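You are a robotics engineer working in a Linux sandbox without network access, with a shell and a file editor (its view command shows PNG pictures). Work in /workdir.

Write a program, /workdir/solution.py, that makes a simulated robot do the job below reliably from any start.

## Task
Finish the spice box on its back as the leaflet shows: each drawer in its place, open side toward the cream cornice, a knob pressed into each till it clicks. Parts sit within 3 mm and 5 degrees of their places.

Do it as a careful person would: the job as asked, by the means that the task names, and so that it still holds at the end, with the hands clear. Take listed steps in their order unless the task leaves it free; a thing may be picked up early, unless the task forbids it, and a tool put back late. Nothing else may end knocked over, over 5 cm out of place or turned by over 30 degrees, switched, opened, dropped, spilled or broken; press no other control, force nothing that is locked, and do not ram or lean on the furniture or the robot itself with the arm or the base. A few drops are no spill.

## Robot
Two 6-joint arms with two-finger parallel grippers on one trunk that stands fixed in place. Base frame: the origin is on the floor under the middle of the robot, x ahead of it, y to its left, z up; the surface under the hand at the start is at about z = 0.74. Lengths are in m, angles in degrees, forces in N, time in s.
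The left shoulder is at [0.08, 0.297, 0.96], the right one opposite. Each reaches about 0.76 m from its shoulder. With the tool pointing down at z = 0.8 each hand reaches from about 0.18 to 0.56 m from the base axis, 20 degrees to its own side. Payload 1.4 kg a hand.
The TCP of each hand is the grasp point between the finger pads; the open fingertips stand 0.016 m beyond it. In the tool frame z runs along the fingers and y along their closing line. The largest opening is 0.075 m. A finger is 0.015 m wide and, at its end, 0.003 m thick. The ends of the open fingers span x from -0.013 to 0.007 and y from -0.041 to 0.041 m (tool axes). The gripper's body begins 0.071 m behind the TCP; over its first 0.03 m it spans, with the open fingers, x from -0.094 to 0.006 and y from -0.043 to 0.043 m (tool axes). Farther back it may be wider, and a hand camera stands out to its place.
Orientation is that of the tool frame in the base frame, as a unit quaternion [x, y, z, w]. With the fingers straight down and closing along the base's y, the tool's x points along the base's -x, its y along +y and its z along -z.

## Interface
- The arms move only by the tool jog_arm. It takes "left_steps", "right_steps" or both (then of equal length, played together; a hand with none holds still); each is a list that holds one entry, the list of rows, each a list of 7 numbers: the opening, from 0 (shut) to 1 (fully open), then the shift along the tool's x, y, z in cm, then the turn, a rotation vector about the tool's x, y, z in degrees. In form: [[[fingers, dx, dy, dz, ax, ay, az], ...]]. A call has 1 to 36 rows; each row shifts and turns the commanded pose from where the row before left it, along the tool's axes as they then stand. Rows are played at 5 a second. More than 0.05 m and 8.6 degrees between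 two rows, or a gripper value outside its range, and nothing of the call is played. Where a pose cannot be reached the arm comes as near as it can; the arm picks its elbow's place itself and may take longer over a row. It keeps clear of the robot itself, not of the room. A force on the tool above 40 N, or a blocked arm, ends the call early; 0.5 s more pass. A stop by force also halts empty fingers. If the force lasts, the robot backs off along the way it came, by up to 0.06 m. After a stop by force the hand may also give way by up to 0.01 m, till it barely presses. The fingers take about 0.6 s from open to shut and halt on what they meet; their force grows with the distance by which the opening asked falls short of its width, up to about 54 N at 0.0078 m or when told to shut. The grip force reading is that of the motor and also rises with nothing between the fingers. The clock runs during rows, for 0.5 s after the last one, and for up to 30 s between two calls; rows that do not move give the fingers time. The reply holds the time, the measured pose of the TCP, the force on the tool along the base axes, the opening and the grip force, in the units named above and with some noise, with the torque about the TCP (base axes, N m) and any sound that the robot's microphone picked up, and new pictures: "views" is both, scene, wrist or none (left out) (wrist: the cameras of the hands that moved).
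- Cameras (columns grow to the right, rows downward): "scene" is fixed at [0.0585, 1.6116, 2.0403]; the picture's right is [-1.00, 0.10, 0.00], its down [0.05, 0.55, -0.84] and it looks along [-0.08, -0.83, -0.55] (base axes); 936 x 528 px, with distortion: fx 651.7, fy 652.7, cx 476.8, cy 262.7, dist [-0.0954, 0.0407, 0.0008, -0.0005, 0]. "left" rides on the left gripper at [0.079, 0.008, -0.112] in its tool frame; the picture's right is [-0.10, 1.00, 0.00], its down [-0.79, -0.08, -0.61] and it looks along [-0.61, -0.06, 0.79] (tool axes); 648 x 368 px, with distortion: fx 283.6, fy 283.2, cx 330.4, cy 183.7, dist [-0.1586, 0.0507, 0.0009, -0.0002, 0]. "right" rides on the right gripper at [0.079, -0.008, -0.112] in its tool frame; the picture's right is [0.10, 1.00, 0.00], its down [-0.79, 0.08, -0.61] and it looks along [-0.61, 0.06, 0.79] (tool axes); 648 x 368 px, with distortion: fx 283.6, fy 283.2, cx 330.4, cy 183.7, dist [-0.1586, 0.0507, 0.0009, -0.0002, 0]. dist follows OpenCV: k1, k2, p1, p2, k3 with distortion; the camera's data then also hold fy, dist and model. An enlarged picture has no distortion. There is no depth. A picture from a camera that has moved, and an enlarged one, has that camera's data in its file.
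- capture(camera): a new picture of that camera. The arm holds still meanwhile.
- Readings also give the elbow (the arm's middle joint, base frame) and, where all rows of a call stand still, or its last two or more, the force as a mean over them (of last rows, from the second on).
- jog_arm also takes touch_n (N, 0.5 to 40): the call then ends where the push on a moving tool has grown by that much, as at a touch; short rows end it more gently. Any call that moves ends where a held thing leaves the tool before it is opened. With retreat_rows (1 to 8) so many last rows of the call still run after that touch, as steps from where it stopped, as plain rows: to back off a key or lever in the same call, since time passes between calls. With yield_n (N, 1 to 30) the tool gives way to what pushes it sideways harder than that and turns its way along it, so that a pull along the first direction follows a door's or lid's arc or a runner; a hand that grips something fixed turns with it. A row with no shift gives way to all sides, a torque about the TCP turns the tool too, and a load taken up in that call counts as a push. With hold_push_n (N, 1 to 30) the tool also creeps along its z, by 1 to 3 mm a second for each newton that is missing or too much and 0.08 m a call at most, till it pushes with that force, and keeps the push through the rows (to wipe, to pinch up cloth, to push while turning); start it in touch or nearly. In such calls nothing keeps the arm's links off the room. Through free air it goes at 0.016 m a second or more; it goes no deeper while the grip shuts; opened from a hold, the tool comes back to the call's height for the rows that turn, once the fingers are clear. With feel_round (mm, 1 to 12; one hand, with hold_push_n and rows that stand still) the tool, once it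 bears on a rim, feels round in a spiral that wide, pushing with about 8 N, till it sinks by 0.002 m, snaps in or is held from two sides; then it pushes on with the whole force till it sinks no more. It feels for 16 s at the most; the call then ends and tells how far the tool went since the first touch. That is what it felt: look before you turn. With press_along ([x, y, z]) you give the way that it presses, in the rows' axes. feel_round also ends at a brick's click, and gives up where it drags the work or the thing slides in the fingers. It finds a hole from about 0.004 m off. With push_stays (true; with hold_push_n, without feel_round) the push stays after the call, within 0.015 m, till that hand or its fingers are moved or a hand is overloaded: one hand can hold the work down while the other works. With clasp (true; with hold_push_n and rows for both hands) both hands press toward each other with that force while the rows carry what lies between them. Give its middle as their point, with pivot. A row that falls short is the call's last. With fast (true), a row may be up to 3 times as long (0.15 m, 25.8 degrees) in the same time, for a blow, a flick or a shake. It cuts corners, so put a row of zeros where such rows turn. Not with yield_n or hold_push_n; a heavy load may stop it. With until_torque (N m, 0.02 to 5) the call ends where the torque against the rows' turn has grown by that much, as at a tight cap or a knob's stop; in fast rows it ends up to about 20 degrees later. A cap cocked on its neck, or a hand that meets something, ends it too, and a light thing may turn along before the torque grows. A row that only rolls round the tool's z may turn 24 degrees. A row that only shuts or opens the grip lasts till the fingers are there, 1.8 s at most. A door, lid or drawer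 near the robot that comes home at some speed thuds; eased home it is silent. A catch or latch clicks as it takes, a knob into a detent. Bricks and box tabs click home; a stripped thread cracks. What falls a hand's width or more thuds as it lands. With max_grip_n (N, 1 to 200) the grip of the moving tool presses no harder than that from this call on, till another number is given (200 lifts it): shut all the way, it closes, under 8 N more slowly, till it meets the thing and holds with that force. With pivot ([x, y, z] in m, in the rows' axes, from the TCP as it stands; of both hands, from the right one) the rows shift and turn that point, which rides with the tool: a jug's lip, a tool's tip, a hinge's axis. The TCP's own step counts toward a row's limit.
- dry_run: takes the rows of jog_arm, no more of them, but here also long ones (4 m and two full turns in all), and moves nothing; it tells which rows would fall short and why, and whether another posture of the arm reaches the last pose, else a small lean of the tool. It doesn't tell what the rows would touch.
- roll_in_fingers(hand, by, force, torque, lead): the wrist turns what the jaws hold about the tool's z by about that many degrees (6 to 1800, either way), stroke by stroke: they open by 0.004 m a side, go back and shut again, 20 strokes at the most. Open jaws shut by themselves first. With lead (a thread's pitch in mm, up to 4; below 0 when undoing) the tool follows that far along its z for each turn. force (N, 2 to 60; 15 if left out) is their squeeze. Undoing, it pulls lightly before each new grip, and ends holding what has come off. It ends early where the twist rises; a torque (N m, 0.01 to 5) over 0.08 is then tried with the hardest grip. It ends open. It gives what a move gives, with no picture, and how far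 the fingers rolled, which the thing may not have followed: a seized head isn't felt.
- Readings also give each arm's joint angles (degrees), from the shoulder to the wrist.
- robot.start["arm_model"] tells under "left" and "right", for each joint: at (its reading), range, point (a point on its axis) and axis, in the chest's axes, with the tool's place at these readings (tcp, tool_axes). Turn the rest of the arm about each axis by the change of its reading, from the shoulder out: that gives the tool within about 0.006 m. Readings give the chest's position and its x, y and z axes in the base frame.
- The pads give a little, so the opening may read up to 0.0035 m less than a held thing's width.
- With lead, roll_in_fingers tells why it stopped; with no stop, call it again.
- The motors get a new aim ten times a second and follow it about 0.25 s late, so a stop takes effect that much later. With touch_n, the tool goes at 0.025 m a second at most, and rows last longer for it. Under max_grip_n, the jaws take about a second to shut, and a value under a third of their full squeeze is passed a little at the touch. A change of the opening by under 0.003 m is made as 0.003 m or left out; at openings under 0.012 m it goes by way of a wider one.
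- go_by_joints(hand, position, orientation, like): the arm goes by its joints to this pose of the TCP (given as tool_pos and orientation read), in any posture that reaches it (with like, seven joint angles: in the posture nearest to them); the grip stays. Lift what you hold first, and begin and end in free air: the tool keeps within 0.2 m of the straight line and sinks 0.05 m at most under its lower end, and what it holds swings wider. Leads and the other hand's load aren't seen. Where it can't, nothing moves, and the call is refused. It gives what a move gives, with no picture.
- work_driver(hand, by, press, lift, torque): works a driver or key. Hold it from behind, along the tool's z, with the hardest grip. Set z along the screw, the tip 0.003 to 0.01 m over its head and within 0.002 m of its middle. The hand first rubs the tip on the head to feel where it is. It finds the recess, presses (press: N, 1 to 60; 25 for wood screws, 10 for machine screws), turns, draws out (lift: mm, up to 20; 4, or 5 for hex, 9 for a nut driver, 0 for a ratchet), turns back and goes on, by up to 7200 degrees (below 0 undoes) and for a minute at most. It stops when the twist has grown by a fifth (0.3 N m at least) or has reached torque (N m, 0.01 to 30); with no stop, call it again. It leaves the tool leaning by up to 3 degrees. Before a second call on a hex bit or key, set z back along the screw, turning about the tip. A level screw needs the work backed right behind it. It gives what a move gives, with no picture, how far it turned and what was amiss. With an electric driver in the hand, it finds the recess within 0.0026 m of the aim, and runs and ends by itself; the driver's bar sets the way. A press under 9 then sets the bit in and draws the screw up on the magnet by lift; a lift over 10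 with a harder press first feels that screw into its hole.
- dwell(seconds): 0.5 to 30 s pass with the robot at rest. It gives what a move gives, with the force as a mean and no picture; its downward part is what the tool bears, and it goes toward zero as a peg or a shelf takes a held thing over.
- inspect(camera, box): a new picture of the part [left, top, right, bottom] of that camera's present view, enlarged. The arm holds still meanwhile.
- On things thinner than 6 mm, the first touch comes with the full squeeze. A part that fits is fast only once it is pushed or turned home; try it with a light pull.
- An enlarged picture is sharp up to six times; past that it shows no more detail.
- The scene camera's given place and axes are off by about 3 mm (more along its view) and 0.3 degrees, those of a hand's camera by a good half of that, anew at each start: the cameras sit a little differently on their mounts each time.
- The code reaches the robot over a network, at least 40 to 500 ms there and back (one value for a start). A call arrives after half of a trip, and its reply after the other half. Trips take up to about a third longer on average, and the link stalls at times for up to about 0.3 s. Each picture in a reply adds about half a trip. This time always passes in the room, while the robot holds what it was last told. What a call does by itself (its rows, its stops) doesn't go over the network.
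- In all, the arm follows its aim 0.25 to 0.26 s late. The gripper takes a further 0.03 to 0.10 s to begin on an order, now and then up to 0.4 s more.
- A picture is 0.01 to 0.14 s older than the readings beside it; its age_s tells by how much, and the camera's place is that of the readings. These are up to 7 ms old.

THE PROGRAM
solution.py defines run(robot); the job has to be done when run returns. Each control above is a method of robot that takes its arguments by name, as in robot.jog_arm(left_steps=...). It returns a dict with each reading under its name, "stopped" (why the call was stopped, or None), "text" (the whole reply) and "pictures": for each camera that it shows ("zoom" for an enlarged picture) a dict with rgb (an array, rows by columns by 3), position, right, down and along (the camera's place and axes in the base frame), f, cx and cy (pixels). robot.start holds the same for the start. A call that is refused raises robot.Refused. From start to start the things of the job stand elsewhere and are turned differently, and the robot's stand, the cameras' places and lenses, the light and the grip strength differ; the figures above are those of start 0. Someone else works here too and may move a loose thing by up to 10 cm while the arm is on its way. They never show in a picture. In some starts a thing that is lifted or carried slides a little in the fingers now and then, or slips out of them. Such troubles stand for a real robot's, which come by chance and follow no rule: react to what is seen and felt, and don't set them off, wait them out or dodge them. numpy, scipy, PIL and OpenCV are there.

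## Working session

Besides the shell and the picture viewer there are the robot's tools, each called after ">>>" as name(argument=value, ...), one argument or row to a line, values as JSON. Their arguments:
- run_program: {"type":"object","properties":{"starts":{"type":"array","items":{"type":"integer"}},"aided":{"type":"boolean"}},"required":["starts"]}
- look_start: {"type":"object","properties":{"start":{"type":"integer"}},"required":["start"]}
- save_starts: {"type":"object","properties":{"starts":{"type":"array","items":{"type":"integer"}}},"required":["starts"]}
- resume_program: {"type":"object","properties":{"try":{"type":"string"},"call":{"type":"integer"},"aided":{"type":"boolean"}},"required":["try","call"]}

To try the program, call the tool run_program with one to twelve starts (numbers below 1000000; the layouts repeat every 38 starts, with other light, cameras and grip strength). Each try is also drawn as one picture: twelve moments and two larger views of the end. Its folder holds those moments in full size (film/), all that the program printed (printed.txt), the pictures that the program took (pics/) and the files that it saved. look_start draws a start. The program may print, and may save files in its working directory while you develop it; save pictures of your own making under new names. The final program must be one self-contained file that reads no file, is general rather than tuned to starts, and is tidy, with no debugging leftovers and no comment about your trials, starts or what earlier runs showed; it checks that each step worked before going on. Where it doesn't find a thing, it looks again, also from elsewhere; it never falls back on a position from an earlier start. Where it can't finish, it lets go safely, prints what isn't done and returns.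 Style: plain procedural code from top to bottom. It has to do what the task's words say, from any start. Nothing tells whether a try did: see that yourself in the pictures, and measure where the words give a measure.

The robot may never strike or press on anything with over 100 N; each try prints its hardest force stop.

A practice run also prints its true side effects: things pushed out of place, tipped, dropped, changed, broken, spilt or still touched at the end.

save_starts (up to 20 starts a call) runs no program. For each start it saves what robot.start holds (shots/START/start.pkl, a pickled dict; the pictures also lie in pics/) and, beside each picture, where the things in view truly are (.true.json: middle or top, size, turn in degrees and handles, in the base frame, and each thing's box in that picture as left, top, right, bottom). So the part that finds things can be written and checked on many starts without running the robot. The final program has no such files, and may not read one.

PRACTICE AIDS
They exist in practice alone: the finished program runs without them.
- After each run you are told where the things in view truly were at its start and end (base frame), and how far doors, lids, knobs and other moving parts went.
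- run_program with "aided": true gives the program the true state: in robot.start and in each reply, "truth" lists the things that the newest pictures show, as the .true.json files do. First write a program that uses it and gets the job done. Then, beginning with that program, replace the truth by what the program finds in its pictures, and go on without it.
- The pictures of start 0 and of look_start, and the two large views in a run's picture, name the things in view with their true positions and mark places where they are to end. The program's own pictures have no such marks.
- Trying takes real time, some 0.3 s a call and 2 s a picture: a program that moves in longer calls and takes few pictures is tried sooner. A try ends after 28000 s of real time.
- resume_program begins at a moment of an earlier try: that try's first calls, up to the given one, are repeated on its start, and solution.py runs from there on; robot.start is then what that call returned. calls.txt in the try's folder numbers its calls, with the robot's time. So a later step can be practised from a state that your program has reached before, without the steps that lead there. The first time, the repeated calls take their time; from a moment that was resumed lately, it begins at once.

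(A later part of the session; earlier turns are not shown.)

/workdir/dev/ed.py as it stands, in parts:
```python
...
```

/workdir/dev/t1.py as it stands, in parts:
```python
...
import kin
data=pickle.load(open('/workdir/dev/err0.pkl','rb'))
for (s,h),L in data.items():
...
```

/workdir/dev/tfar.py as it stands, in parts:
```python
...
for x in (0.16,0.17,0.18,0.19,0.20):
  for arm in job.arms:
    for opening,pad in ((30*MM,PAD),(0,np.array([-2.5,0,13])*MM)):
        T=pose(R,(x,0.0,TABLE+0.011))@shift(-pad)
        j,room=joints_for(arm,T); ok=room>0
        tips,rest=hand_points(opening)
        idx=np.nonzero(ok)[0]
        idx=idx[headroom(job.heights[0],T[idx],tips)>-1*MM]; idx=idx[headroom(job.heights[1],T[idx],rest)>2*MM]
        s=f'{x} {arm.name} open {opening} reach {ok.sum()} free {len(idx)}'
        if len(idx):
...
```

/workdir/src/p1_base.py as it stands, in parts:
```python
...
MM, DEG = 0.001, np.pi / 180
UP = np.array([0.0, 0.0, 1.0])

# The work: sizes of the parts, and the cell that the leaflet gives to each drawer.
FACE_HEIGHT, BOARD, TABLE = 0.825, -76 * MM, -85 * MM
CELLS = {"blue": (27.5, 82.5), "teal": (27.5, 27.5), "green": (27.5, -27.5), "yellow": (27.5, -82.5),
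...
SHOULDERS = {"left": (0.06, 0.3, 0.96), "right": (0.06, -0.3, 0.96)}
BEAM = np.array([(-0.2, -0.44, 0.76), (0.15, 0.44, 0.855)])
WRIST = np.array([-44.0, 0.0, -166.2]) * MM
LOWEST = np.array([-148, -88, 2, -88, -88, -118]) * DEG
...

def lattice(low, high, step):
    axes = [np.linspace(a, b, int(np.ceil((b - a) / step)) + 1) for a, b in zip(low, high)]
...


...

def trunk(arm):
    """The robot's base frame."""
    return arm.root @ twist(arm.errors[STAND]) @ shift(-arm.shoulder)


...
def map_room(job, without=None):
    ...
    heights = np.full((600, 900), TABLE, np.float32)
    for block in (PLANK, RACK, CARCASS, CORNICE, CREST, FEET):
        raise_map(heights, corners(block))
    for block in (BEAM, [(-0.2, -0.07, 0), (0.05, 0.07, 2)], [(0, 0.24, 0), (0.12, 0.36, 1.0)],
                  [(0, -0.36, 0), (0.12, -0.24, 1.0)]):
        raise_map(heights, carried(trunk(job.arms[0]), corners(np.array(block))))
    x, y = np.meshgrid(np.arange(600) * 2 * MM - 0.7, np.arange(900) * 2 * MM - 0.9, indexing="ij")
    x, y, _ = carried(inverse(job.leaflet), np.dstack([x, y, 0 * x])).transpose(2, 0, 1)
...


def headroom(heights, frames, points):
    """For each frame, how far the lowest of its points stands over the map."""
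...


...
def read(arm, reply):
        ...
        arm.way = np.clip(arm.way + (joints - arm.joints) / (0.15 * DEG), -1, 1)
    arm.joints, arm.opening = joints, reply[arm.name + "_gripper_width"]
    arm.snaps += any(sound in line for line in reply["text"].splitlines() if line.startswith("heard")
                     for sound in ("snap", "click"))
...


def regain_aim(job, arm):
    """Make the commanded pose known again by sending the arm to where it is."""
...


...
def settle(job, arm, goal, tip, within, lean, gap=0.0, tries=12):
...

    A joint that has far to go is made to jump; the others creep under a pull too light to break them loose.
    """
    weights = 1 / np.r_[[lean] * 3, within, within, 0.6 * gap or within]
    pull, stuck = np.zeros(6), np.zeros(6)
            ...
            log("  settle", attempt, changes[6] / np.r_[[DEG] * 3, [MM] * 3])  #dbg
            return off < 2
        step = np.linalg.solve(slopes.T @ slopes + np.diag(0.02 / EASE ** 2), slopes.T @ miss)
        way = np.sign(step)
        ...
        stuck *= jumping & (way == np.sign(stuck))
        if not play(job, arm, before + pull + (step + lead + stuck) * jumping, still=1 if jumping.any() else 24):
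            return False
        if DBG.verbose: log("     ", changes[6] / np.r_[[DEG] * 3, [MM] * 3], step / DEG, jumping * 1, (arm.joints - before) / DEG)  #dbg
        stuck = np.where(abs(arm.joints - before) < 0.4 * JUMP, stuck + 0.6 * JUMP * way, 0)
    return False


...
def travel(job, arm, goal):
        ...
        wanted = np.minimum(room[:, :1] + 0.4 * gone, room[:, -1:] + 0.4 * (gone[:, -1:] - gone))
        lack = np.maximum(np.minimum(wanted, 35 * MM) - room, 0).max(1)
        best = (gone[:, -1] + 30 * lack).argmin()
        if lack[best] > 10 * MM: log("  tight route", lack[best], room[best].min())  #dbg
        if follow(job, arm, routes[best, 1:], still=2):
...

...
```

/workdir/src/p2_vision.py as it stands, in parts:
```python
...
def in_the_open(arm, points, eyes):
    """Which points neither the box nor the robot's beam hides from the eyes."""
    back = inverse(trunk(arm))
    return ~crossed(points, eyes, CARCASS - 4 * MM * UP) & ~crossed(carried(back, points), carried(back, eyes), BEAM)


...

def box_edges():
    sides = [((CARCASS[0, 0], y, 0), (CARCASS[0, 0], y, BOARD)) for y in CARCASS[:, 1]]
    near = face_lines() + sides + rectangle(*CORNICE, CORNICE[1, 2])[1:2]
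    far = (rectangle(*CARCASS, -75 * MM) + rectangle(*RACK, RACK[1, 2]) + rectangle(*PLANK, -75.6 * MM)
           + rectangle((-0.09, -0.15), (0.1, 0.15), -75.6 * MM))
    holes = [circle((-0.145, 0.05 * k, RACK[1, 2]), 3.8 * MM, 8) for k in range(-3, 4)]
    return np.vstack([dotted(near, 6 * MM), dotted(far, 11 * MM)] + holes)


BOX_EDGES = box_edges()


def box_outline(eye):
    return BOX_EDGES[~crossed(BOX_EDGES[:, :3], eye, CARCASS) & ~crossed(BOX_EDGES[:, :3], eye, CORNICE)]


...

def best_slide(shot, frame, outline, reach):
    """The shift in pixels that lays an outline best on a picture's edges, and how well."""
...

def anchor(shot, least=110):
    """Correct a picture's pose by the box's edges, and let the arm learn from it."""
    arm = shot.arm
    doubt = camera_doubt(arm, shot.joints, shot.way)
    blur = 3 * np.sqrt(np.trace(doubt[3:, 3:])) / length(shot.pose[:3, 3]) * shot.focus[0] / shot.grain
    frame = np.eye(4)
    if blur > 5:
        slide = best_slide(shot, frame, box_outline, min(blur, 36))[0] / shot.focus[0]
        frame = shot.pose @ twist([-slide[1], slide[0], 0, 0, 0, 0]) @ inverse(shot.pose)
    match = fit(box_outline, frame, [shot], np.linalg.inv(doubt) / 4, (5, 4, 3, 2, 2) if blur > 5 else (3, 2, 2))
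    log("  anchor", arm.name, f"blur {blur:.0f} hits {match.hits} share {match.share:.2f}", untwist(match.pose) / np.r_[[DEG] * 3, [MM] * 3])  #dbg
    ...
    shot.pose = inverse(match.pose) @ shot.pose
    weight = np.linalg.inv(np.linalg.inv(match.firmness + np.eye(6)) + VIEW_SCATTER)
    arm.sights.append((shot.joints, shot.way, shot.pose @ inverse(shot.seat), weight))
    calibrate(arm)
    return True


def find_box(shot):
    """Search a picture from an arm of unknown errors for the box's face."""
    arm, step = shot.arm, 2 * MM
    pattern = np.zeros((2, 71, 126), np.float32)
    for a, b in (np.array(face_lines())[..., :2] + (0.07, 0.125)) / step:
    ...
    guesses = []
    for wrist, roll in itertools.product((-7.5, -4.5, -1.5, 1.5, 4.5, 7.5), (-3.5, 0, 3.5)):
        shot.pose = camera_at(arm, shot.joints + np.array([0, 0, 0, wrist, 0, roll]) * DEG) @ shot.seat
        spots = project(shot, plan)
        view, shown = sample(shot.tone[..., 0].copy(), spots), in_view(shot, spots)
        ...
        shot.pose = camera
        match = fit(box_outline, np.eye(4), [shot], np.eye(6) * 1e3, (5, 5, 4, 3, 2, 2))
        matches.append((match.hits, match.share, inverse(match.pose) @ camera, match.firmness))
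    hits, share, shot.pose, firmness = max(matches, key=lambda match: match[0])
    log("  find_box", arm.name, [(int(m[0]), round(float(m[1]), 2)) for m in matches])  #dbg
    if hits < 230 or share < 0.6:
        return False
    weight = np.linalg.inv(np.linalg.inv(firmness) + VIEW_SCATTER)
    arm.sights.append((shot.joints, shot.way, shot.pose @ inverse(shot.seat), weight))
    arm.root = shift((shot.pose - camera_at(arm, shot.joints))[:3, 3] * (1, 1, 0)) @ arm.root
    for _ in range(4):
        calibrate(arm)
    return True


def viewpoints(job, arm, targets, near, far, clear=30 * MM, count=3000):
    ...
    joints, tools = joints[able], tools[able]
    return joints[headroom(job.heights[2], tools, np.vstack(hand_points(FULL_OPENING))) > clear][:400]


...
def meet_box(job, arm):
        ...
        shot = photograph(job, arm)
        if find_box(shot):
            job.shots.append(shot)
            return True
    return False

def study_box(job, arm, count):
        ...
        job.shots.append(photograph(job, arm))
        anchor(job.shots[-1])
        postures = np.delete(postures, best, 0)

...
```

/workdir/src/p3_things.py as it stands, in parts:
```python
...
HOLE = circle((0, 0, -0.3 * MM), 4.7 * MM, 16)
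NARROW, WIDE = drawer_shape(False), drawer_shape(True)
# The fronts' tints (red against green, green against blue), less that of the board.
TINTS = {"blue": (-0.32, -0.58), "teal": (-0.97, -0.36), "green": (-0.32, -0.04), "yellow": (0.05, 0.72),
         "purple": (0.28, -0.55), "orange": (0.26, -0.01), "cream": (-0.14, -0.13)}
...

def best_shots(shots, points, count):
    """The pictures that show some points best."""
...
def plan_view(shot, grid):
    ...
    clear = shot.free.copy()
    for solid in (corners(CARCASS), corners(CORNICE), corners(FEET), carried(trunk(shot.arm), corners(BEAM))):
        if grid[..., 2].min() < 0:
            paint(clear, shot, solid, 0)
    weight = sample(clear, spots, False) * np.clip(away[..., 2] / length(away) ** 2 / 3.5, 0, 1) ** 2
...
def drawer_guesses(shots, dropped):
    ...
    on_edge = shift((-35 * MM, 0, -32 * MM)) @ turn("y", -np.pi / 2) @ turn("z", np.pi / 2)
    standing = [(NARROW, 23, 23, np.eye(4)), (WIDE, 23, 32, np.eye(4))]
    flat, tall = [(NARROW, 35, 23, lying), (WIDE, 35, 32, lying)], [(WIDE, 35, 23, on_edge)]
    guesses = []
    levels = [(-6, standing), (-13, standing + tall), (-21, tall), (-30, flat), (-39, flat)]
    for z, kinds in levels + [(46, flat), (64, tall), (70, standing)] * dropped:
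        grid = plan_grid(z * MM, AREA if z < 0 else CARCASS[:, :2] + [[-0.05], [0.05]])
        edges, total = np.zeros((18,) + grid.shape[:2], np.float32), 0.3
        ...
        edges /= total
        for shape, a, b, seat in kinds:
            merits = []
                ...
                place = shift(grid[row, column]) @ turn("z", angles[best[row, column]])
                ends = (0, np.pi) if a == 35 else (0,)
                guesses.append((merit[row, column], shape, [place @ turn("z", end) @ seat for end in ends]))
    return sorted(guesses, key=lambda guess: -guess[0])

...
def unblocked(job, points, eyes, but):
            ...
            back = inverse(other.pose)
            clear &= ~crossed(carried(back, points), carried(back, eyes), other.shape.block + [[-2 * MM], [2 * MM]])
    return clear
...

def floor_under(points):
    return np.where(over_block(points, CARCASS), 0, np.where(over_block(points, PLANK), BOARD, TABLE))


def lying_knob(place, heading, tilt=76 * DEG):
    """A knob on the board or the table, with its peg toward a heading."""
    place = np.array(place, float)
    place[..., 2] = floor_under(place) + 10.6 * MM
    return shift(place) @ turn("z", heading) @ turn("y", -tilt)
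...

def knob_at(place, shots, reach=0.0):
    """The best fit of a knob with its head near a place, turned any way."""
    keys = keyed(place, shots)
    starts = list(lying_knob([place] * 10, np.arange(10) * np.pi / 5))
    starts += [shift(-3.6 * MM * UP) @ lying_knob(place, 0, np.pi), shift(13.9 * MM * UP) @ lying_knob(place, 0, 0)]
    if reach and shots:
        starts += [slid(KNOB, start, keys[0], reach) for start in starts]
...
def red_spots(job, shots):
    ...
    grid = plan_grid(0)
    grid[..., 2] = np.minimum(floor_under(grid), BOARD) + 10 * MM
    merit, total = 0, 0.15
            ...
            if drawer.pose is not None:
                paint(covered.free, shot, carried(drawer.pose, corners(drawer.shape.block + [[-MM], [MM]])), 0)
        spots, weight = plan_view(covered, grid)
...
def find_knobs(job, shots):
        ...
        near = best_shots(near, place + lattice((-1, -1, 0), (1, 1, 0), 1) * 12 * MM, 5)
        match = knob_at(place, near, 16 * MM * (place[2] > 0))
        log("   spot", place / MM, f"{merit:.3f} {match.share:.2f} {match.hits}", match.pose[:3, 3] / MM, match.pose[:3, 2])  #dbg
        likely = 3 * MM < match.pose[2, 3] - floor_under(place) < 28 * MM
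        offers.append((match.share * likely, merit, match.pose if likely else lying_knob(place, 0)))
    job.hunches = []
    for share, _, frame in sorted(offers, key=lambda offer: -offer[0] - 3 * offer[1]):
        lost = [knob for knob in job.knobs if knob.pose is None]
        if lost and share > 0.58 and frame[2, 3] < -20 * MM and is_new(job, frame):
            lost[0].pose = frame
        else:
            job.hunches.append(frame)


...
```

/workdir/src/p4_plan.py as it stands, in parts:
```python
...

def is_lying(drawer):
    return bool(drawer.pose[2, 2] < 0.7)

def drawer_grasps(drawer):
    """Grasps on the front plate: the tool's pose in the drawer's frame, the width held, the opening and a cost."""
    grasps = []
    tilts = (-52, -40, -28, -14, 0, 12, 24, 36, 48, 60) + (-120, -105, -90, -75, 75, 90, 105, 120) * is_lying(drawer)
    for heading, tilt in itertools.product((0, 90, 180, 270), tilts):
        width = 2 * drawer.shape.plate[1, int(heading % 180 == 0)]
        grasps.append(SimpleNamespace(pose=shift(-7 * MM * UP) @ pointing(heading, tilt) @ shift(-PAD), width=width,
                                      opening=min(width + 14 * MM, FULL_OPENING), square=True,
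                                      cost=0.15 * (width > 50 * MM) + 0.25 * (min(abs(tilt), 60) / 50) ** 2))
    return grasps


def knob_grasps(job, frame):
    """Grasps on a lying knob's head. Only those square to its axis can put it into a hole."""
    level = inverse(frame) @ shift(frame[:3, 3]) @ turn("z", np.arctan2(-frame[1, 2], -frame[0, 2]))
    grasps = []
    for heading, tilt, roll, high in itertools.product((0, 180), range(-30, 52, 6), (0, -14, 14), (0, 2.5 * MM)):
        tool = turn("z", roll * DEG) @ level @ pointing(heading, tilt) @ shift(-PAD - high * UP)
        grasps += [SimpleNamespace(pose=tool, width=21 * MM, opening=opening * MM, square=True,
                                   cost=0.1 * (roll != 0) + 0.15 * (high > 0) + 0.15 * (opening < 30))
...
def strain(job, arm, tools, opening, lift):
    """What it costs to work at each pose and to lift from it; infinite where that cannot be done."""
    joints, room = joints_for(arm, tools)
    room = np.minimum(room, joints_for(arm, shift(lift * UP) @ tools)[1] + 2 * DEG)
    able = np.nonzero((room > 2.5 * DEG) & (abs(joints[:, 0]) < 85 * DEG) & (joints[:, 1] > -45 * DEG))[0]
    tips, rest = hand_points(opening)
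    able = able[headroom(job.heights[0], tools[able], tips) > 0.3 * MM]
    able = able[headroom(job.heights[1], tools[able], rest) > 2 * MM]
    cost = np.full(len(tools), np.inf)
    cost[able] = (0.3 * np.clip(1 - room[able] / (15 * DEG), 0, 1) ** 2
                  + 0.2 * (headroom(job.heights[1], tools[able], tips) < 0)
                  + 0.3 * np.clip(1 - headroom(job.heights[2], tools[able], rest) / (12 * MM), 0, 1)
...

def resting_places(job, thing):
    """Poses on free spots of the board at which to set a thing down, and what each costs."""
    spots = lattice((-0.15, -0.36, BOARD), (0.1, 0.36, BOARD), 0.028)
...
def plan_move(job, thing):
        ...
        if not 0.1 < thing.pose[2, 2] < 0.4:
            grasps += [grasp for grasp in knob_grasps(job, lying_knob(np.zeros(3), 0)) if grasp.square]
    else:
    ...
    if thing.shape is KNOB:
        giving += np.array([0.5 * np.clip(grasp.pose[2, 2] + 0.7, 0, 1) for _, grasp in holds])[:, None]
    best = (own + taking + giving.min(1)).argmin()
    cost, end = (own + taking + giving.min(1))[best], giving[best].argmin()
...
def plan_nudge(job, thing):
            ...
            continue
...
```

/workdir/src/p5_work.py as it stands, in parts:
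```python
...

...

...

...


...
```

```bash
cd /workdir; cp -r src src_023; cat > /tmp/e1.py <<'EOF'
import sys; sys.path.insert(0,'/workdir/dev')
from ed import *
sub('p1_base.py',[
('UP = np.array([0.0, 0.0, 1.0])\n','UP = np.array([0.0, 0.0, 1.0])\nTIME_LIMIT = 4500\nTIME_LIMIT = 2900  #dbg\n'),
('BEAM = np.array([(-0.2, -0.44, 0.76), (0.15, 0.44, 0.855)])\n','BEAM = np.array([(-0.2, -0.435, 0.795), (0.16, 0.435, 0.86)])\n'),
('''def trunk(arm):
    """The robot's base frame."""
    return arm.root @ twist(arm.errors[STAND]) @ shift(-arm.shoulder)
''','''def trunk(arms):
    """The robot's base frame: the mean of where the arms that have seen the box put it."""
    arms = [arm for arm in arms if arm.sights] or arms
    first, last = (arms[k].root @ twist(arms[k].errors[STAND]) @ shift(-arms[k].shoulder) for k in (0, -1))
    return first @ twist(untwist(inverse(first) @ last) / 2)
'''),
('''    for block in (PLANK, RACK, CARCASS, CORNICE, CREST, FEET):
        raise_map(heights, corners(block))
    for block in (BEAM, [(-0.2, -0.07, 0), (0.05, 0.07, 2)], [(0, 0.24, 0), (0.12, 0.36, 1.0)],
                  [(0, -0.36, 0), (0.12, -0.24, 1.0)]):
        raise_map(heights, carried(trunk(job.arms[0]), corners(np.array(block))))
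''','''    for arm in job.arms:
        arm.body = trunk(job.arms)
    body = np.array([BEAM, [(-0.2, -0.07, 0), (0.05, 0.07, 2)], [(0, 0.24, 0), (0.12, 0.36, 1.0)],
                     [(0, -0.36, 0), (0.12, -0.24, 1.0)]])
    for frame, blocks in ((np.eye(4), (CARCASS, CORNICE, CREST, FEET)), (job.board, (PLANK, RACK)), (arm.body, body)):
        for block in blocks:
            raise_map(heights, carried(frame, corners(block)))
'''),
('''def headroom(heights, frames, points):''','''def off_the_beam(arm, joints, points):
    """For each posture, whether the robot's own guard lets some points of the hand stand there."""
    frames, clear = shift(arm.shoulder) @ forward(joints), np.ones(len(joints), bool)
    margins = np.where(points[:, 0] > 60 * MM, 6, 22) * MM
    near = np.nonzero((frames[:, 0, 3] < 0.4) & (frames[:, 2, 3] < 0.95))[0]
    for part in np.array_split(near, len(near) // 2000 + 1):
        placed = carried(frames[part], points)
        clear[part] = (length(placed - np.clip(placed, *BEAM)) > margins).all(-1)
    return clear


def headroom(heights, frames, points):'''),
('''    arm.joints, arm.opening = joints, reply[arm.name + "_gripper_width"]
''','''    arm.joints, arm.opening, arm.time = joints, reply[arm.name + "_gripper_width"], reply["time"]
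'''),
('''def regain_aim(job, arm):''','''def overdue(job):
    return max(arm.time for arm in job.arms) > TIME_LIMIT


def regain_aim(job, arm):'''),
('''    A joint that has far to go is made to jump; the others creep under a pull too light to break them loose.
''','''    A joint that has far to go is made to jump; the others creep under a pull too light to break them loose.
    Gives the miss that is left, as a multiple of the one allowed.
'''),
('''            return off < 2
''','''            return off
'''),
('''still=1 if jumping.any() else 24):
            return False
''','''still=1 if jumping.any() else 24):
            break
'''),
('''stuck + 0.6 * JUMP * way, 0)
    return False
''','''stuck + 0.6 * JUMP * way, 0)
    return np.inf
'''),
('''        lack = np.maximum(np.minimum(wanted, 35 * MM) - room, 0).max(1)
''','''        lack = np.maximum(np.minimum(wanted, 35 * MM) - room, 0).max(1)
        lack += 5 * MM * (~off_the_beam(arm, samples.reshape(-1, 6), points[::2])).reshape(room.shape).sum(1)
'''),
])
sub('p2_vision.py',[
('''    back = inverse(trunk(arm))
    return ~crossed(points, eyes, CARCASS - 4 * MM * UP) & ~crossed(carried(back, points), carried(back, eyes), BEAM)
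''','''    back = inverse(arm.body)
    return ~(crossed(points, eyes, CARCASS - 4 * MM * UP)
             | crossed(carried(back, points), carried(back, eyes), grown(BEAM, 12 * MM)))
'''),
('''def box_edges():
    sides = [((CARCASS[0, 0], y, 0), (CARCASS[0, 0], y, BOARD)) for y in CARCASS[:, 1]]
    near = face_lines() + sides + rectangle(*CORNICE, CORNICE[1, 2])[1:2]
    far = (rectangle(*CARCASS, -75 * MM) + rectangle(*RACK, RACK[1, 2]) + rectangle(*PLANK, -75.6 * MM)
           + rectangle((-0.09, -0.15), (0.1, 0.15), -75.6 * MM))
    holes = [circle((-0.145, 0.05 * k, RACK[1, 2]), 3.8 * MM, 8) for k in range(-3, 4)]
    return np.vstack([dotted(near, 6 * MM), dotted(far, 11 * MM)] + holes)


BOX_EDGES = box_edges()


def box_outline(eye):
    return BOX_EDGES[~crossed(BOX_EDGES[:, :3], eye, CARCASS) & ~crossed(BOX_EDGES[:, :3], eye, CORNICE)]
''','''def box_outline(with_board):
    """What gives the box's edges that an eye sees, with or without those of the board on which it lies."""
    sides = [((CARCASS[0, 0], y, 0), (CARCASS[0, 0], y, BOARD)) for y in CARCASS[:, 1]]
    dots = [dotted(face_lines() + sides + rectangle(*CORNICE, CORNICE[1, 2])[1:2], 6 * MM),
            dotted(rectangle(*CARCASS, -75 * MM), 11 * MM)]
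    if with_board:
        dots += [dotted(rectangle(*RACK, RACK[1, 2]) + rectangle(*PLANK, -75.6 * MM)
                        + rectangle((-0.09, -0.15), (0.1, 0.15), -75.6 * MM), 11 * MM)]
        dots += [circle((-0.145, 0.05 * k, RACK[1, 2]), 3.8 * MM, 8) for k in range(-3, 4)]
    dots = np.vstack(dots)
    return lambda eye: dots[~crossed(dots[:, :3], eye, CARCASS) & ~crossed(dots[:, :3], eye, CORNICE)]


BOX, BOX_AND_BOARD = box_outline(False), box_outline(True)
'''),
('''def anchor(shot, least=110):
    """Correct a picture's pose by the box's edges, and let the arm learn from it."""
    arm = shot.arm
    doubt = camera_doubt(arm, shot.joints, shot.way)
''','''def learn(shot, firmness):
    """Let an arm learn its errors from a picture whose pose is known."""
    weight = np.linalg.inv(np.linalg.inv(firmness + np.eye(6)) + VIEW_SCATTER)
    shot.arm.sights.append((shot.joints, shot.way, shot.pose @ inverse(shot.seat), weight))
    calibrate(shot.arm)


def anchor(shot, outline, least):
    """Correct a picture's pose by the box's edges, where at least so many of their points are found."""
    arm = shot.arm  #dbg
    doubt = camera_doubt(shot.arm, shot.joints, shot.way)
'''),
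('best_slide(shot, frame, box_outline,','best_slide(shot, frame, outline,'),
('match = fit(box_outline, frame, [shot], np.linalg.inv(doubt)','match = fit(outline, frame, [shot], np.linalg.inv(doubt)'),
('''    weight = np.linalg.inv(np.linalg.inv(match.firmness + np.eye(6)) + VIEW_SCATTER)
    arm.sights.append((shot.joints, shot.way, shot.pose @ inverse(shot.seat), weight))
    calibrate(arm)
    return True


def find_box(shot):
    """Search a picture from an arm of unknown errors for the box's face."""
    arm, step = shot.arm, 2 * MM
''','''    learn(shot, match.firmness)
    return True


def find_box(shot, outline, cameras):
    """Search a picture for the box's face, from some guesses at its camera's turn. Gives the fit's firmness."""
    step = 2 * MM
'''),
('''    for wrist, roll in itertools.product((-7.5, -4.5, -1.5, 1.5, 4.5, 7.5), (-3.5, 0, 3.5)):
        shot.pose = camera_at(arm, shot.joints + np.array([0, 0, 0, wrist, 0, roll]) * DEG) @ shot.seat
''','''    for camera in cameras:
        shot.pose = camera
'''),
('fit(box_outline, np.eye(4), [shot], np.eye(6) * 1e3','fit(outline, np.eye(4), [shot], np.eye(6) * 1e3'),
('''    log("  find_box", arm.name, [(int(m[0]), round(float(m[1]), 2)) for m in matches])  #dbg
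    if hits < 230 or share < 0.6:
        return False
    weight = np.linalg.inv(np.linalg.inv(firmness) + VIEW_SCATTER)
    arm.sights.append((shot.joints, shot.way, shot.pose @ inverse(shot.seat), weight))
    arm.root = shift((shot.pose - camera_at(arm, shot.joints))[:3, 3] * (1, 1, 0)) @ arm.root
    for _ in range(4):
        calibrate(arm)
    return True
''','''    log("  find_box", shot.arm.name, [(int(m[0]), round(float(m[1]), 2)) for m in matches])  #dbg
    return firmness if hits > (150 if outline is BOX else 230) and share > 0.6 else None
'''),
('''    return joints[headroom(job.heights[2], tools, np.vstack(hand_points(FULL_OPENING))) > clear][:400]
''','''    points = np.vstack(hand_points(FULL_OPENING) + (arm.load,))
    return joints[(headroom(job.heights[2], tools, points) > clear) & off_the_beam(arm, joints, points)][:400]
'''),
('''        if find_box(shot):
            job.shots.append(shot)
            return True
''','''        errors = np.array([(0, 0, 0, wrist, 0, roll) for wrist in np.arange(-7.5, 8, 3) for roll in (-3.5, 0, 3.5)])
        firmness = find_box(shot, BOX_AND_BOARD, camera_at(arm, shot.joints + errors * DEG) @ shot.seat)
        if firmness is not None:
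            arm.root = shift((shot.pose - camera_at(arm, shot.joints))[:3, 3] * (1, 1, 0)) @ arm.root
            learn(shot, firmness)
            for _ in range(3):
                calibrate(arm)
            job.shots.append(shot)
            return True
'''),
('''        anchor(job.shots[-1])
        postures = np.delete''','''        anchor(job.shots[-1], BOX_AND_BOARD, 110)
        postures = np.delete'''),
('''        anchor(job.shots[-1])
    return wanted''','''        anchor(job.shots[-1], BOX if job.ready else BOX_AND_BOARD, 110)
    return wanted'''),
])
sub('p1_base.py',[
('''def lattice(low, high, step):''','''def grown(block, margin):
    return block + np.array([[-margin], [margin]])


def lattice(low, high, step):'''),
])
sub('p3_things.py',[
('''    for solid in (corners(CARCASS), corners(CORNICE), corners(FEET), carried(trunk(shot.arm), corners(BEAM))):
        if grid[..., 2].min() < 0:
''','''    beam = carried(shot.arm.body, corners(grown(BEAM, 6 * MM)))
    for solid in (corners(CARCASS), corners(CORNICE), corners(FEET), beam):
        if grid[..., 2].min() < 0:
'''),
('other.shape.block + [[-2 * MM], [2 * MM]])','grown(other.shape.block, 2 * MM))'),
('corners(drawer.shape.block + [[-MM], [MM]])','corners(grown(drawer.shape.block, MM))'),
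('CARCASS[:, :2] + [[-0.05], [0.05]])','grown(CARCASS[:, :2], 0.05))'),
('''def floor_under(points):
    return np.where(over_block(points, CARCASS), 0, np.where(over_block(points, PLANK), BOARD, TABLE))


def lying_knob(place, heading, tilt=76 * DEG):''','''def floor_under(job, points):
    on_board = over_block(carried(inverse(job.board), points), PLANK)
    return np.where(over_block(points, CARCASS), 0, np.where(on_board, BOARD, TABLE))


def lying_knob(job, place, heading, tilt=76 * DEG):'''),
('place[..., 2] = floor_under(place)','place[..., 2] = floor_under(job, place)'),
('def knob_at(place, shots, reach=0.0):','def knob_at(job, place, shots, reach=0.0):'),
('''    starts = list(lying_knob([place] * 10, np.arange(10) * np.pi / 5))
    starts += [shift(-3.6 * MM * UP) @ lying_knob(place, 0, np.pi), shift(13.9 * MM * UP) @ lying_knob(place, 0, 0)]
''','''    starts = list(lying_knob(job, [place] * 10, np.arange(10) * np.pi / 5))
    starts += [shift(rise * MM * UP) @ lying_knob(job, place, 0, tilt) for rise, tilt in ((-3.6, np.pi), (5, 0))]
'''),
('np.minimum(floor_under(grid), BOARD)','np.minimum(floor_under(job, grid), BOARD)'),
('match = knob_at(place, near,','match = knob_at(job, place, near,'),
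('''        likely = 3 * MM < match.pose[2, 3] - floor_under(place) < 28 * MM
        offers.append((match.share * likely, merit, match.pose if likely else lying_knob(place, 0)))
    job.hunches = []
    for share, _, frame in sorted(offers, key=lambda offer: -offer[0] - 3 * offer[1]):
        lost = [knob for knob in job.knobs if knob.pose is None]
        if lost and share > 0.58 and frame[2, 3] < -20 * MM and is_new(job, frame):
            lost[0].pose = frame
        else:
            job.hunches.append(frame)
''','''        likely = 3 * MM < match.pose[2, 3] - floor_under(job, place) < 28 * MM
        offers.append((match.share * likely, merit, match.pose if likely else lying_knob(job, place, 0)))
    job.hunches, lost = [], [knob for knob in job.knobs if knob.pose is None]
    for share, merit, frame in sorted(offers, key=lambda offer: -offer[0] - 5 * offer[1]):
        if lost and is_new(job, frame):
            if (share > 0.58 or merit > 0.115) and frame[2, 3] < -20 * MM:
                lost.pop(0).pose = frame
            else:
                job.hunches.append(frame)
'''),
])
EOF
python3 /tmp/e1.py; cat dev/t2.py; cat dev/show.py; cat dev/tfar.py dev/tnone.py
```

```text
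from show import *
import os
DBG.file=open('/dev/null','w') if os.environ.get('Q') else sys.stdout
for run in sys.argv[1:]:
    st=int(run.split('start')[1]); p=f'../runs/{run}/survey.pkl'; job=undump(p if os.path.exists(p) else f'../runs/{run}/ready.pkl'); fresh(job); job.surveyed=False; job.hunches=[]
    for t in job.drawers: t.knob=None
    t=[time.time()]
    for f in (find_drawers,find_knobs,find_leaflet): f(job,job.shots); t.append(time.time())
    print(run,np.diff(t),len(job.shots),'hunches',len(job.hunches)); compare(job,st)
import sys; sys.path.insert(0,'/workdir')
from solution import *
def tile(ims,cols,path='/workdir/v/a.png',scale=1):
    ims=[cv2.resize(i,None,fx=scale,fy=scale,interpolation=cv2.INTER_AREA) if scale!=1 else i for i in ims]
    h=max(i.shape[0] for i in ims); w=max(i.shape[1] for i in ims); G=np.zeros((-(-len(ims)//cols)*h,cols*w,3),np.uint8)
    for k,i in enumerate(ims): G[k//cols*h:k//cols*h+i.shape[0],k%cols*w:k%cols*w+i.shape[1]]=i
    cv2.imwrite(path,G[...,::-1])
def load_shot(run,n):
    d=pickle.load(open(f'{run}/s/{n:04d}.pkl','rb')); s=SimpleNamespace(**d); s.rgb=cv2.imdecode(s.rgb,-1); s.free=cv2.imdecode(s.free,-1)
    s.tone=cv2.GaussianBlur(np.sqrt(s.rgb.astype(np.float32)/255),(0,0),0.7*s.grain); s.id=n; return s
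def label(im,t):
    im=im.copy(); cv2.putText(im,str(t),(4,14),0,0.5,(255,255,0),1); return im
def dots(im,uv,c=(0,255,255)):
    for u in uv: cv2.circle(im,tuple(np.round(u).astype(int).tolist()),1,c,-1)
    return im
import glob,json
def truth(start):
    th={}
    for f in glob.glob(f'/workdir/shots/{start%38}/pics/*.true.json'):
        for t in json.load(open(f))['things']: th[(t['name'],tuple(t['centre']))]=t
    b=np.array([t for t in th.values() if t['name']=='spice box'][0]['centre'])-[0.013,0,-0.034]
    return [dict(t,centre=np.array(t['centre'])-b) for t in th.values()],b
def fresh(job):
    job.drawers=[SimpleNamespace(name=n,shape=NARROW if x>0 else WIDE,pose=None,done=False) for n,(x,y) in CELLS.items()]
    job.knobs=[SimpleNamespace(name='knob',shape=KNOB,pose=None,done=False) for _ in range(7)]
    job.leaflet=shift((0.16,0,TABLE))
    for a in job.arms: a.board_tint=board_tint([s for s in job.shots if s.arm is a])
def compare(job,st):
    th,b=truth(st)
    for d in job.drawers:
        t=[t for t in th if d.name in t['name']][0]
        if d.pose is None: print(d.name,'LOST'); continue
        e=(middle(d)-t['centre'])/MM; dy=(np.arctan2(d.pose[1,0],d.pose[0,0])/DEG-t['yaw']-90+180)%360-180
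        print(f" {d.name}:{length(e):.1f} {dy:.0f}",d.votes,'' if side_known(d) else '?',f"t{t['tilt']}" if t['tilt'] else '',end='')
    print()
    for k in job.knobs:
        if k.pose is None: print(' LOST',end=''); continue
        c=carried(k.pose,np.array([0,0,-.009])); t=min([t for t in th if 'knob' in t['name']],key=lambda t:length(t['centre']-c))
        print((c-t['centre'])/MM,f"{(np.arctan2(k.pose[1,2],k.pose[0,2])/DEG-t['yaw'])%360:.0f} {np.arccos(k.pose[2,2])/DEG:.0f};",end='')
    print()
from tplan import *
job,b=world(0,np.random.default_rng(0))
for d in job.drawers: d.pose=cell_pose(d); d.done=True
k=max(job.knobs,key=lambda k:k.pose[0,3]); print(k.pose[:3,3],b)
for a in job.arms: a.errors[3]=0
map_room(job,without=k)
R=Rotation.random(300000,random_state=1).as_matrix(); R=R[R[:,2,2]<-0.2]
for x in (0.16,0.17,0.18,0.19,0.20):
  for arm in job.arms:
    for opening,pad in ((30*MM,PAD),(0,np.array([-2.5,0,13])*MM)):
        T=pose(R,(x,0.0,TABLE+0.011))@shift(-pad)
        j,room=joints_for(arm,T); ok=room>0
        tips,rest=hand_points(opening)
        idx=np.nonzero(ok)[0]
        idx=idx[headroom(job.heights[0],T[idx],tips)>-1*MM]; idx=idx[headroom(job.heights[1],T[idx],rest)>2*MM]
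        s=f'{x} {arm.name} open {opening} reach {ok.sum()} free {len(idx)}'
        if len(idx):
            i=idx[room[idx].argmax()]; s+=f' room {room[i]/DEG:.1f} tilt {tilt_of(T[i]):.0f} side {np.arcsin(T[i][2,1])/DEG:.0f} {j[i]/DEG}'
            i=idx[abs(T[idx,2,1]).argmin()]; s+=f' | least side {np.arcsin(T[i][2,1])/DEG:.0f}'
        print(s)
from tplan import *
import solution
orig=solution.strains
def spy(job,holds,frames,lift):
    t=orig(job,holds,frames,lift); spy.log.append((t.shape,int(np.isfinite(t).any(1).sum()),int(np.isfinite(t).sum()))); return t
solution.strains=spy
for st in map(int,sys.argv[1:]):
    job,b=world(st,np.random.default_rng(st))
    for th in job.drawers+sorted(job.knobs,key=lambda k:-k.pose[0,3]):
        for _ in range(4):
            spy.log=[]
            m=plan_move(job,th)
            if m is None: print(st,th.name,th.pose[:3,3]/MM,'axis',th.pose[:3,2],spy.log,[a.errors[3]/DEG for a in job.arms]); break
            th.pose=m.target
            if m.drawer: break
        if th.shape is not KNOB: th.pose=cell_pose(th); th.done=True
        elif m and m.drawer: m.drawer.knob=th
```

```bash
cd /workdir; cat > /tmp/e2.py <<'EOF'
import sys; sys.path.insert(0,'/workdir/dev')
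from ed import *
sub('p3_things.py',[
('''    standing = [(NARROW, 23, 23, np.eye(4)), (WIDE, 23, 32, np.eye(4))]
    flat, tall = [(NARROW, 35, 23, lying), (WIDE, 35, 32, lying)], [(WIDE, 35, 23, on_edge)]
''','''    upright, ends = np.array([np.eye(4), UPSIDE_DOWN][:1 + dropped]), turn("z", np.array([0, np.pi]))
    standing = [(NARROW, 23, 23, upright), (WIDE, 23, 32, upright)]
    flat, tall = [(NARROW, 35, 23, ends @ lying), (WIDE, 35, 32, ends @ lying)], [(WIDE, 35, 23, ends @ on_edge)]
'''),
('for shape, a, b, seat in kinds:','for shape, a, b, seats in kinds:'),
('''                ends = (0, np.pi) if a == 35 else (0,)
                guesses.append((merit[row, column], shape, [place @ turn("z", end) @ seat for end in ends]))
''','''                guesses.append((merit[row, column], shape, place @ seats))
'''),
('''NARROW, WIDE = drawer_shape(False), drawer_shape(True)
''','''NARROW, WIDE = drawer_shape(False), drawer_shape(True)
UPSIDE_DOWN = shift(DRAWER_FOOT) @ turn("x", np.pi)
'''),
('''def best_shots(shots, points, count):''','''def flat_on(frame, turning, sliding):
    """The stiffness for a thing that may turn and slide on its floor, but not tilt."""
    axes = np.kron(np.eye(2), frame[:3, :3])
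    return axes.T @ loose((0.02, 0.02, turning), (sliding, sliding, 0.3)) @ axes


def best_shots(shots, points, count):'''),
])
func('p4_plan.py','is_lying','''
def is_upright(frame):
    return bool(frame[2, 2] > 0.7)
''')
func('p4_plan.py','drawer_grasps','''
def drawer_grasps(drawer):
    """Grasps on the front plate, or on the foot of a drawer that has fallen on its front.

    A grasp has the tool's pose in the thing's frame, the width held, the opening before it and a cost.
    """
    grasps, ends = [], [np.eye(4)] + [UPSIDE_DOWN] * bool(drawer.pose[2, 2] < -0.7)
    tilts = (-52, -40, -28, -14, 0, 12, 24, 36, 48, 60)
    tilts += () if is_upright(drawer.pose) else (-120, -105, -90, -75, 75, 90, 105, 120)
    for end, heading, tilt in itertools.product(ends, (0, 90, 180, 270), tilts):
        on_walls = heading % 180 == 0
        width, depth = 2 * drawer.shape.plate[1, int(on_walls)], (10 if on_walls else 7) * MM
        cost = 0.15 * (width > 50 * MM) + 0.25 * (min(abs(tilt), 60) / 50) ** 2
        if on_walls or end is ends[0]:
            grasps.append(SimpleNamespace(pose=end @ shift(-depth * UP) @ pointing(heading, tilt) @ shift(-PAD),
                                          width=width, opening=min(width + 14 * MM, FULL_OPENING),
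                                          square=end is ends[0], cost=cost))
    return grasps
''')
func('p4_plan.py','resting_places','''
def resting_places(job, shape, frame):
    """Poses on free spots of the board at which to set down a thing that now has a pose, and what each costs."""
    spots = carried(job.board, lattice((-0.15, -0.36, BOARD), (0.1, 0.36, BOARD), 0.028))
    radius = 28 * MM if shape is KNOB else length(shape.plate[1]) + 2 * MM if is_upright(frame) else 48 * MM
    disc = np.vstack([circle(np.zeros(3), r, 20)[:, :3] for r in np.arange(radius, 0, -10 * MM)])
    spots = spots[headroom(job.heights[1], shift(spots), disc) > -MM]
    costs = 0.15 * (headroom(job.heights[2], shift(spots), disc * 1.3) < -MM)
    for hunch in job.hunches[:6]:
        costs += 2 * (length((spots - hunch[:3, 3])[:, :2]) < radius + 25 * MM)
    order = np.argsort(7 * costs + job.random.uniform(0, 0.9, len(spots)) + 2 * abs(spots[:, 1]))[:45]
    spots, headings = np.repeat(spots[order], 15, 0), np.tile(np.arange(15) * 24 * DEG, len(order))
    if shape is KNOB:
        return lying_knob(job, spots, headings), np.repeat(costs[order], 15)
    seats, axis = [shift(-DRAWER_FOOT)], abs(frame[2, :2]).argmax()
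    ups = [] if is_upright(frame) else [np.sign(frame[2, axis]) * np.eye(3)[axis]] if frame[2, 2] > -0.7 else \\
        [(1, 0, 0), (-1, 0, 0)]
    for up in ups:
        level = twist(np.r_[np.cross(up, UP) * np.pi / 2, 0, 0, 0]) @ shift(-shape.middle)
        seats.append(shift(-carried(level, shape.solids[0])[:, 2].min() * UP) @ level)
    frames = np.concatenate([shift(spots) @ turn("z", headings) @ seat for seat in seats])
    return frames, np.tile(np.repeat(costs[order], 15), len(seats))
''')
sub('p4_plan.py',[
('''    able = able[headroom(job.heights[1], tools[able], rest) > 2 * MM]
''','''    able = able[headroom(job.heights[1], tools[able], rest) > 2 * MM]
    for postures in (joints, lifted):
        able = able[off_the_beam(arm, postures[able], np.vstack([tips[::2], rest]))]
'''),
('''    joints, room = joints_for(arm, tools)
    room = np.minimum(room, joints_for(arm, shift(lift * UP) @ tools)[1] + 2 * DEG)
''','''    (joints, room), (lifted, slack) = joints_for(arm, tools), joints_for(arm, shift(lift * UP) @ tools)
    room = np.minimum(room, slack + 2 * DEG)
'''),
('knob_grasps(job, lying_knob(np.zeros(3), 0))','knob_grasps(job, lying_knob(job, np.zeros(3), 0))'),
('''        giving += np.array([0.5 * np.clip(grasp.pose[2, 2] + 0.7, 0, 1) for _, grasp in holds])[:, None]
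''','''        camera_heights = np.array([(grasp.pose @ arm.mount)[2, 3] for arm, grasp in holds])
        giving += np.clip(1 - camera_heights / (12 * MM), 0, 1.4)[:, None]
'''),
('resting_places(job, thing)\n','resting_places(job, thing.shape, thing.pose)\n'),
('''        inward = abs(path[-1, :2]) < np.maximum(abs(centre[:2]), (0.18 if centre[0] < 0 else 0.12, 0.38)) + 2 * MM
''','''        now, then = carried(inverse(job.board), np.array([centre, path[-1]]))[:, :2]
        inward = abs(then) < np.maximum(abs(now), (0.18 if now[0] < 0 else 0.12, 0.38)) + 2 * MM
'''),
])
EOF
python3 /tmp/e2.py; grep -n "MOVE knob" runs/023_start{2,10,13}/log.txt | awk '{print $5,$6,$(NF-3),$(NF-2)}' | head -40 | tr '\n' ';'
```

```text
cost 1.44 26.0 49.0;cost 1.13 12.0 64.0;cost 1.73 12.0 63.0;cost 1.41 32.0 46.0;cost 1.03 30.0 43.0;cost 3.12 15.0 16.0;cost 1.26 30.0 46.0;cost 1.44 6.0 70.0;cost 1.81 13.0 75.0;cost 2.20 48.0 44.0;cost 2.42 33.0 32.0;cost 1.00 30.0 45.0;cost 1.96 12.0 65.0;cost 1.10 18.0 58.0;cost 1.01 30.0 45.0;cost 1.27 30.0 46.0;cost 1.42 12.0 62.0;cost 1.30 48.0 26.0;cost 1.29 42.0 22.0;cost 1.29 48.0 24.0;cost 1.09 42.0 33.0;cost 2.05 36.0 37.0;cost 1.00 30.0 44.0;cost 1.12 42.0 35.0;cost 1.07 18.0 51.0;cost 1.66 27.0 52.0;cost 3.07 8.0 8.0;cost 1.08 18.0 57.0;cost 1.45 48.0 27.0;cost 1.29 48.0 25.0;cost 1.39 12.0 64.0;cost 3.50 47.0 47.0;cost 1.27 30.0 44.0;cost 1.31 48.0 28.0;
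```

```bash
cd /workdir; cat > /tmp/e3.py <<'EOF'
import sys; sys.path.insert(0,'/workdir/dev')
from ed import *
sub('p4_plan.py',[
('''        camera_heights = np.array([(grasp.pose @ arm.mount)[2, 3] for arm, grasp in holds])
        giving += np.clip(1 - camera_heights / (12 * MM), 0, 1.4)[:, None]
''','''        camera_heights = np.array([(grasp.pose @ arm.mount)[2, 3] for arm, grasp in holds])
        giving += 0.25 * (np.clip(1 - camera_heights / (28 * MM), 0, 3) ** 2 / 2)[:, None]
'''),
])
P='p5_work.py'
func(P,'lose','''
def lose(job, thing):
    log("  LOST", thing.name)  #dbg
    if thing.pose is not None:
        thing.last_seen, thing.pose = middle(thing), None
    map_room(job)
''')
func(P,'surroundings','''
def bounds(points, margin):
    return corners(grown(np.array([points.min(0), points.max(0)]), margin))


def surroundings(thing, margin):
    return bounds(carried(thing.pose, np.vstack(thing.shape.solids)), margin)
''')
func(P,'fit_near','''
def fit_near(shape, frame, shot, resting=True):
    """The better of a shape's fits in one picture: from a pose, and from where the edges draw that pose."""
    key = keyed(frame[:3, 3], [shot])[0] if shape is KNOB and resting else shot
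    matches = []
    for start in (frame, slid(shape, frame, key, 9 * MM, resting)):
        if shape is KNOB:
            matches.append(fit_knob(start, [shot], [key], 6, (3, 3, 1.5) if resting else 2))
        elif resting:
            start = fit(shape.front, start, [shot], flat_on(start, 5, 4), (12, 8, 6)).pose
            matches.append(fit(shape.outline, start, [shot], loose(1.5, 2), (5, 4, 3, 2, 2)))
        else:
            start = fit(shape.front, start, [shot], loose(5, 4), (12, 8)).pose
            matches.append(fit_drawer(shape, start, [shot], 3, 2))
    return matches[int(matches[1].share > matches[0].share + 0.05)]
''')
sub(P,[
('''    match = fit_near(thing.shape, thing.pose, shot)
    if thing.shape is KNOB and match.share < 0.7:
        match = max(match, knob_at(thing.pose''','''    eye = shot.pose[:3, 3]
    for other in job.drawers:
        if other.pose is not None and not other.done and length(middle(other) - eye) < length(middle(thing) - eye):
            paint(shot.free, shot, carried(other.pose, other.shape.solids[0]), 0)
    match = fit_near(thing.shape, thing.pose, shot)
    if thing.shape is KNOB and match.share < 0.7:
        match = max(match, knob_at(job, thing.pose'''),
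])
func(P,'search','''
def search(job, thing):
    """Look for a lost thing: around where it was, then all over the table; follow up hunches on the way."""
    near = None if thing.last_seen is None else table_points(thing.last_seen, 0.15)
    thing.last_seen = None
    for points in (near, table_points()):
        if points is not None and len(points) and not overdue(job):
            job.surveyed = False
            map_room(job)
            shots = look_over(job, points)
            job.surveyed = True
            if shots:
                (find_knobs if thing.shape is KNOB else find_drawers)(job, shots)
        for _ in range(5):
            if thing.shape is KNOB and thing.pose is None and job.hunches and not overdue(job):
                thing.pose = job.hunches.pop(0)
                map_room(job)
                found = thing.pose if is_new(job, thing.pose, thing) and look_closer(job, thing, 14 * MM) else None
                thing.pose = None if found is None or not is_new(job, thing.pose, thing) else thing.pose
        map_room(job)
        if thing.pose is not None:
            return True
    thing.last_seen = None
    return False
''')
EOF
python3 /tmp/e3.py; grep -n "is_new" src/p*.py
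```

```text
src/p3_things.py:356:def is_new(job, frame):
src/p3_things.py:372:        if lost and is_new(job, frame):
src/p5_work.py:109:                found = thing.pose if is_new(job, thing.pose, thing) and look_closer(job, thing, 14 * MM) else None
src/p5_work.py:110:                thing.pose = None if found is None or not is_new(job, thing.pose, thing) else thing.pose
```

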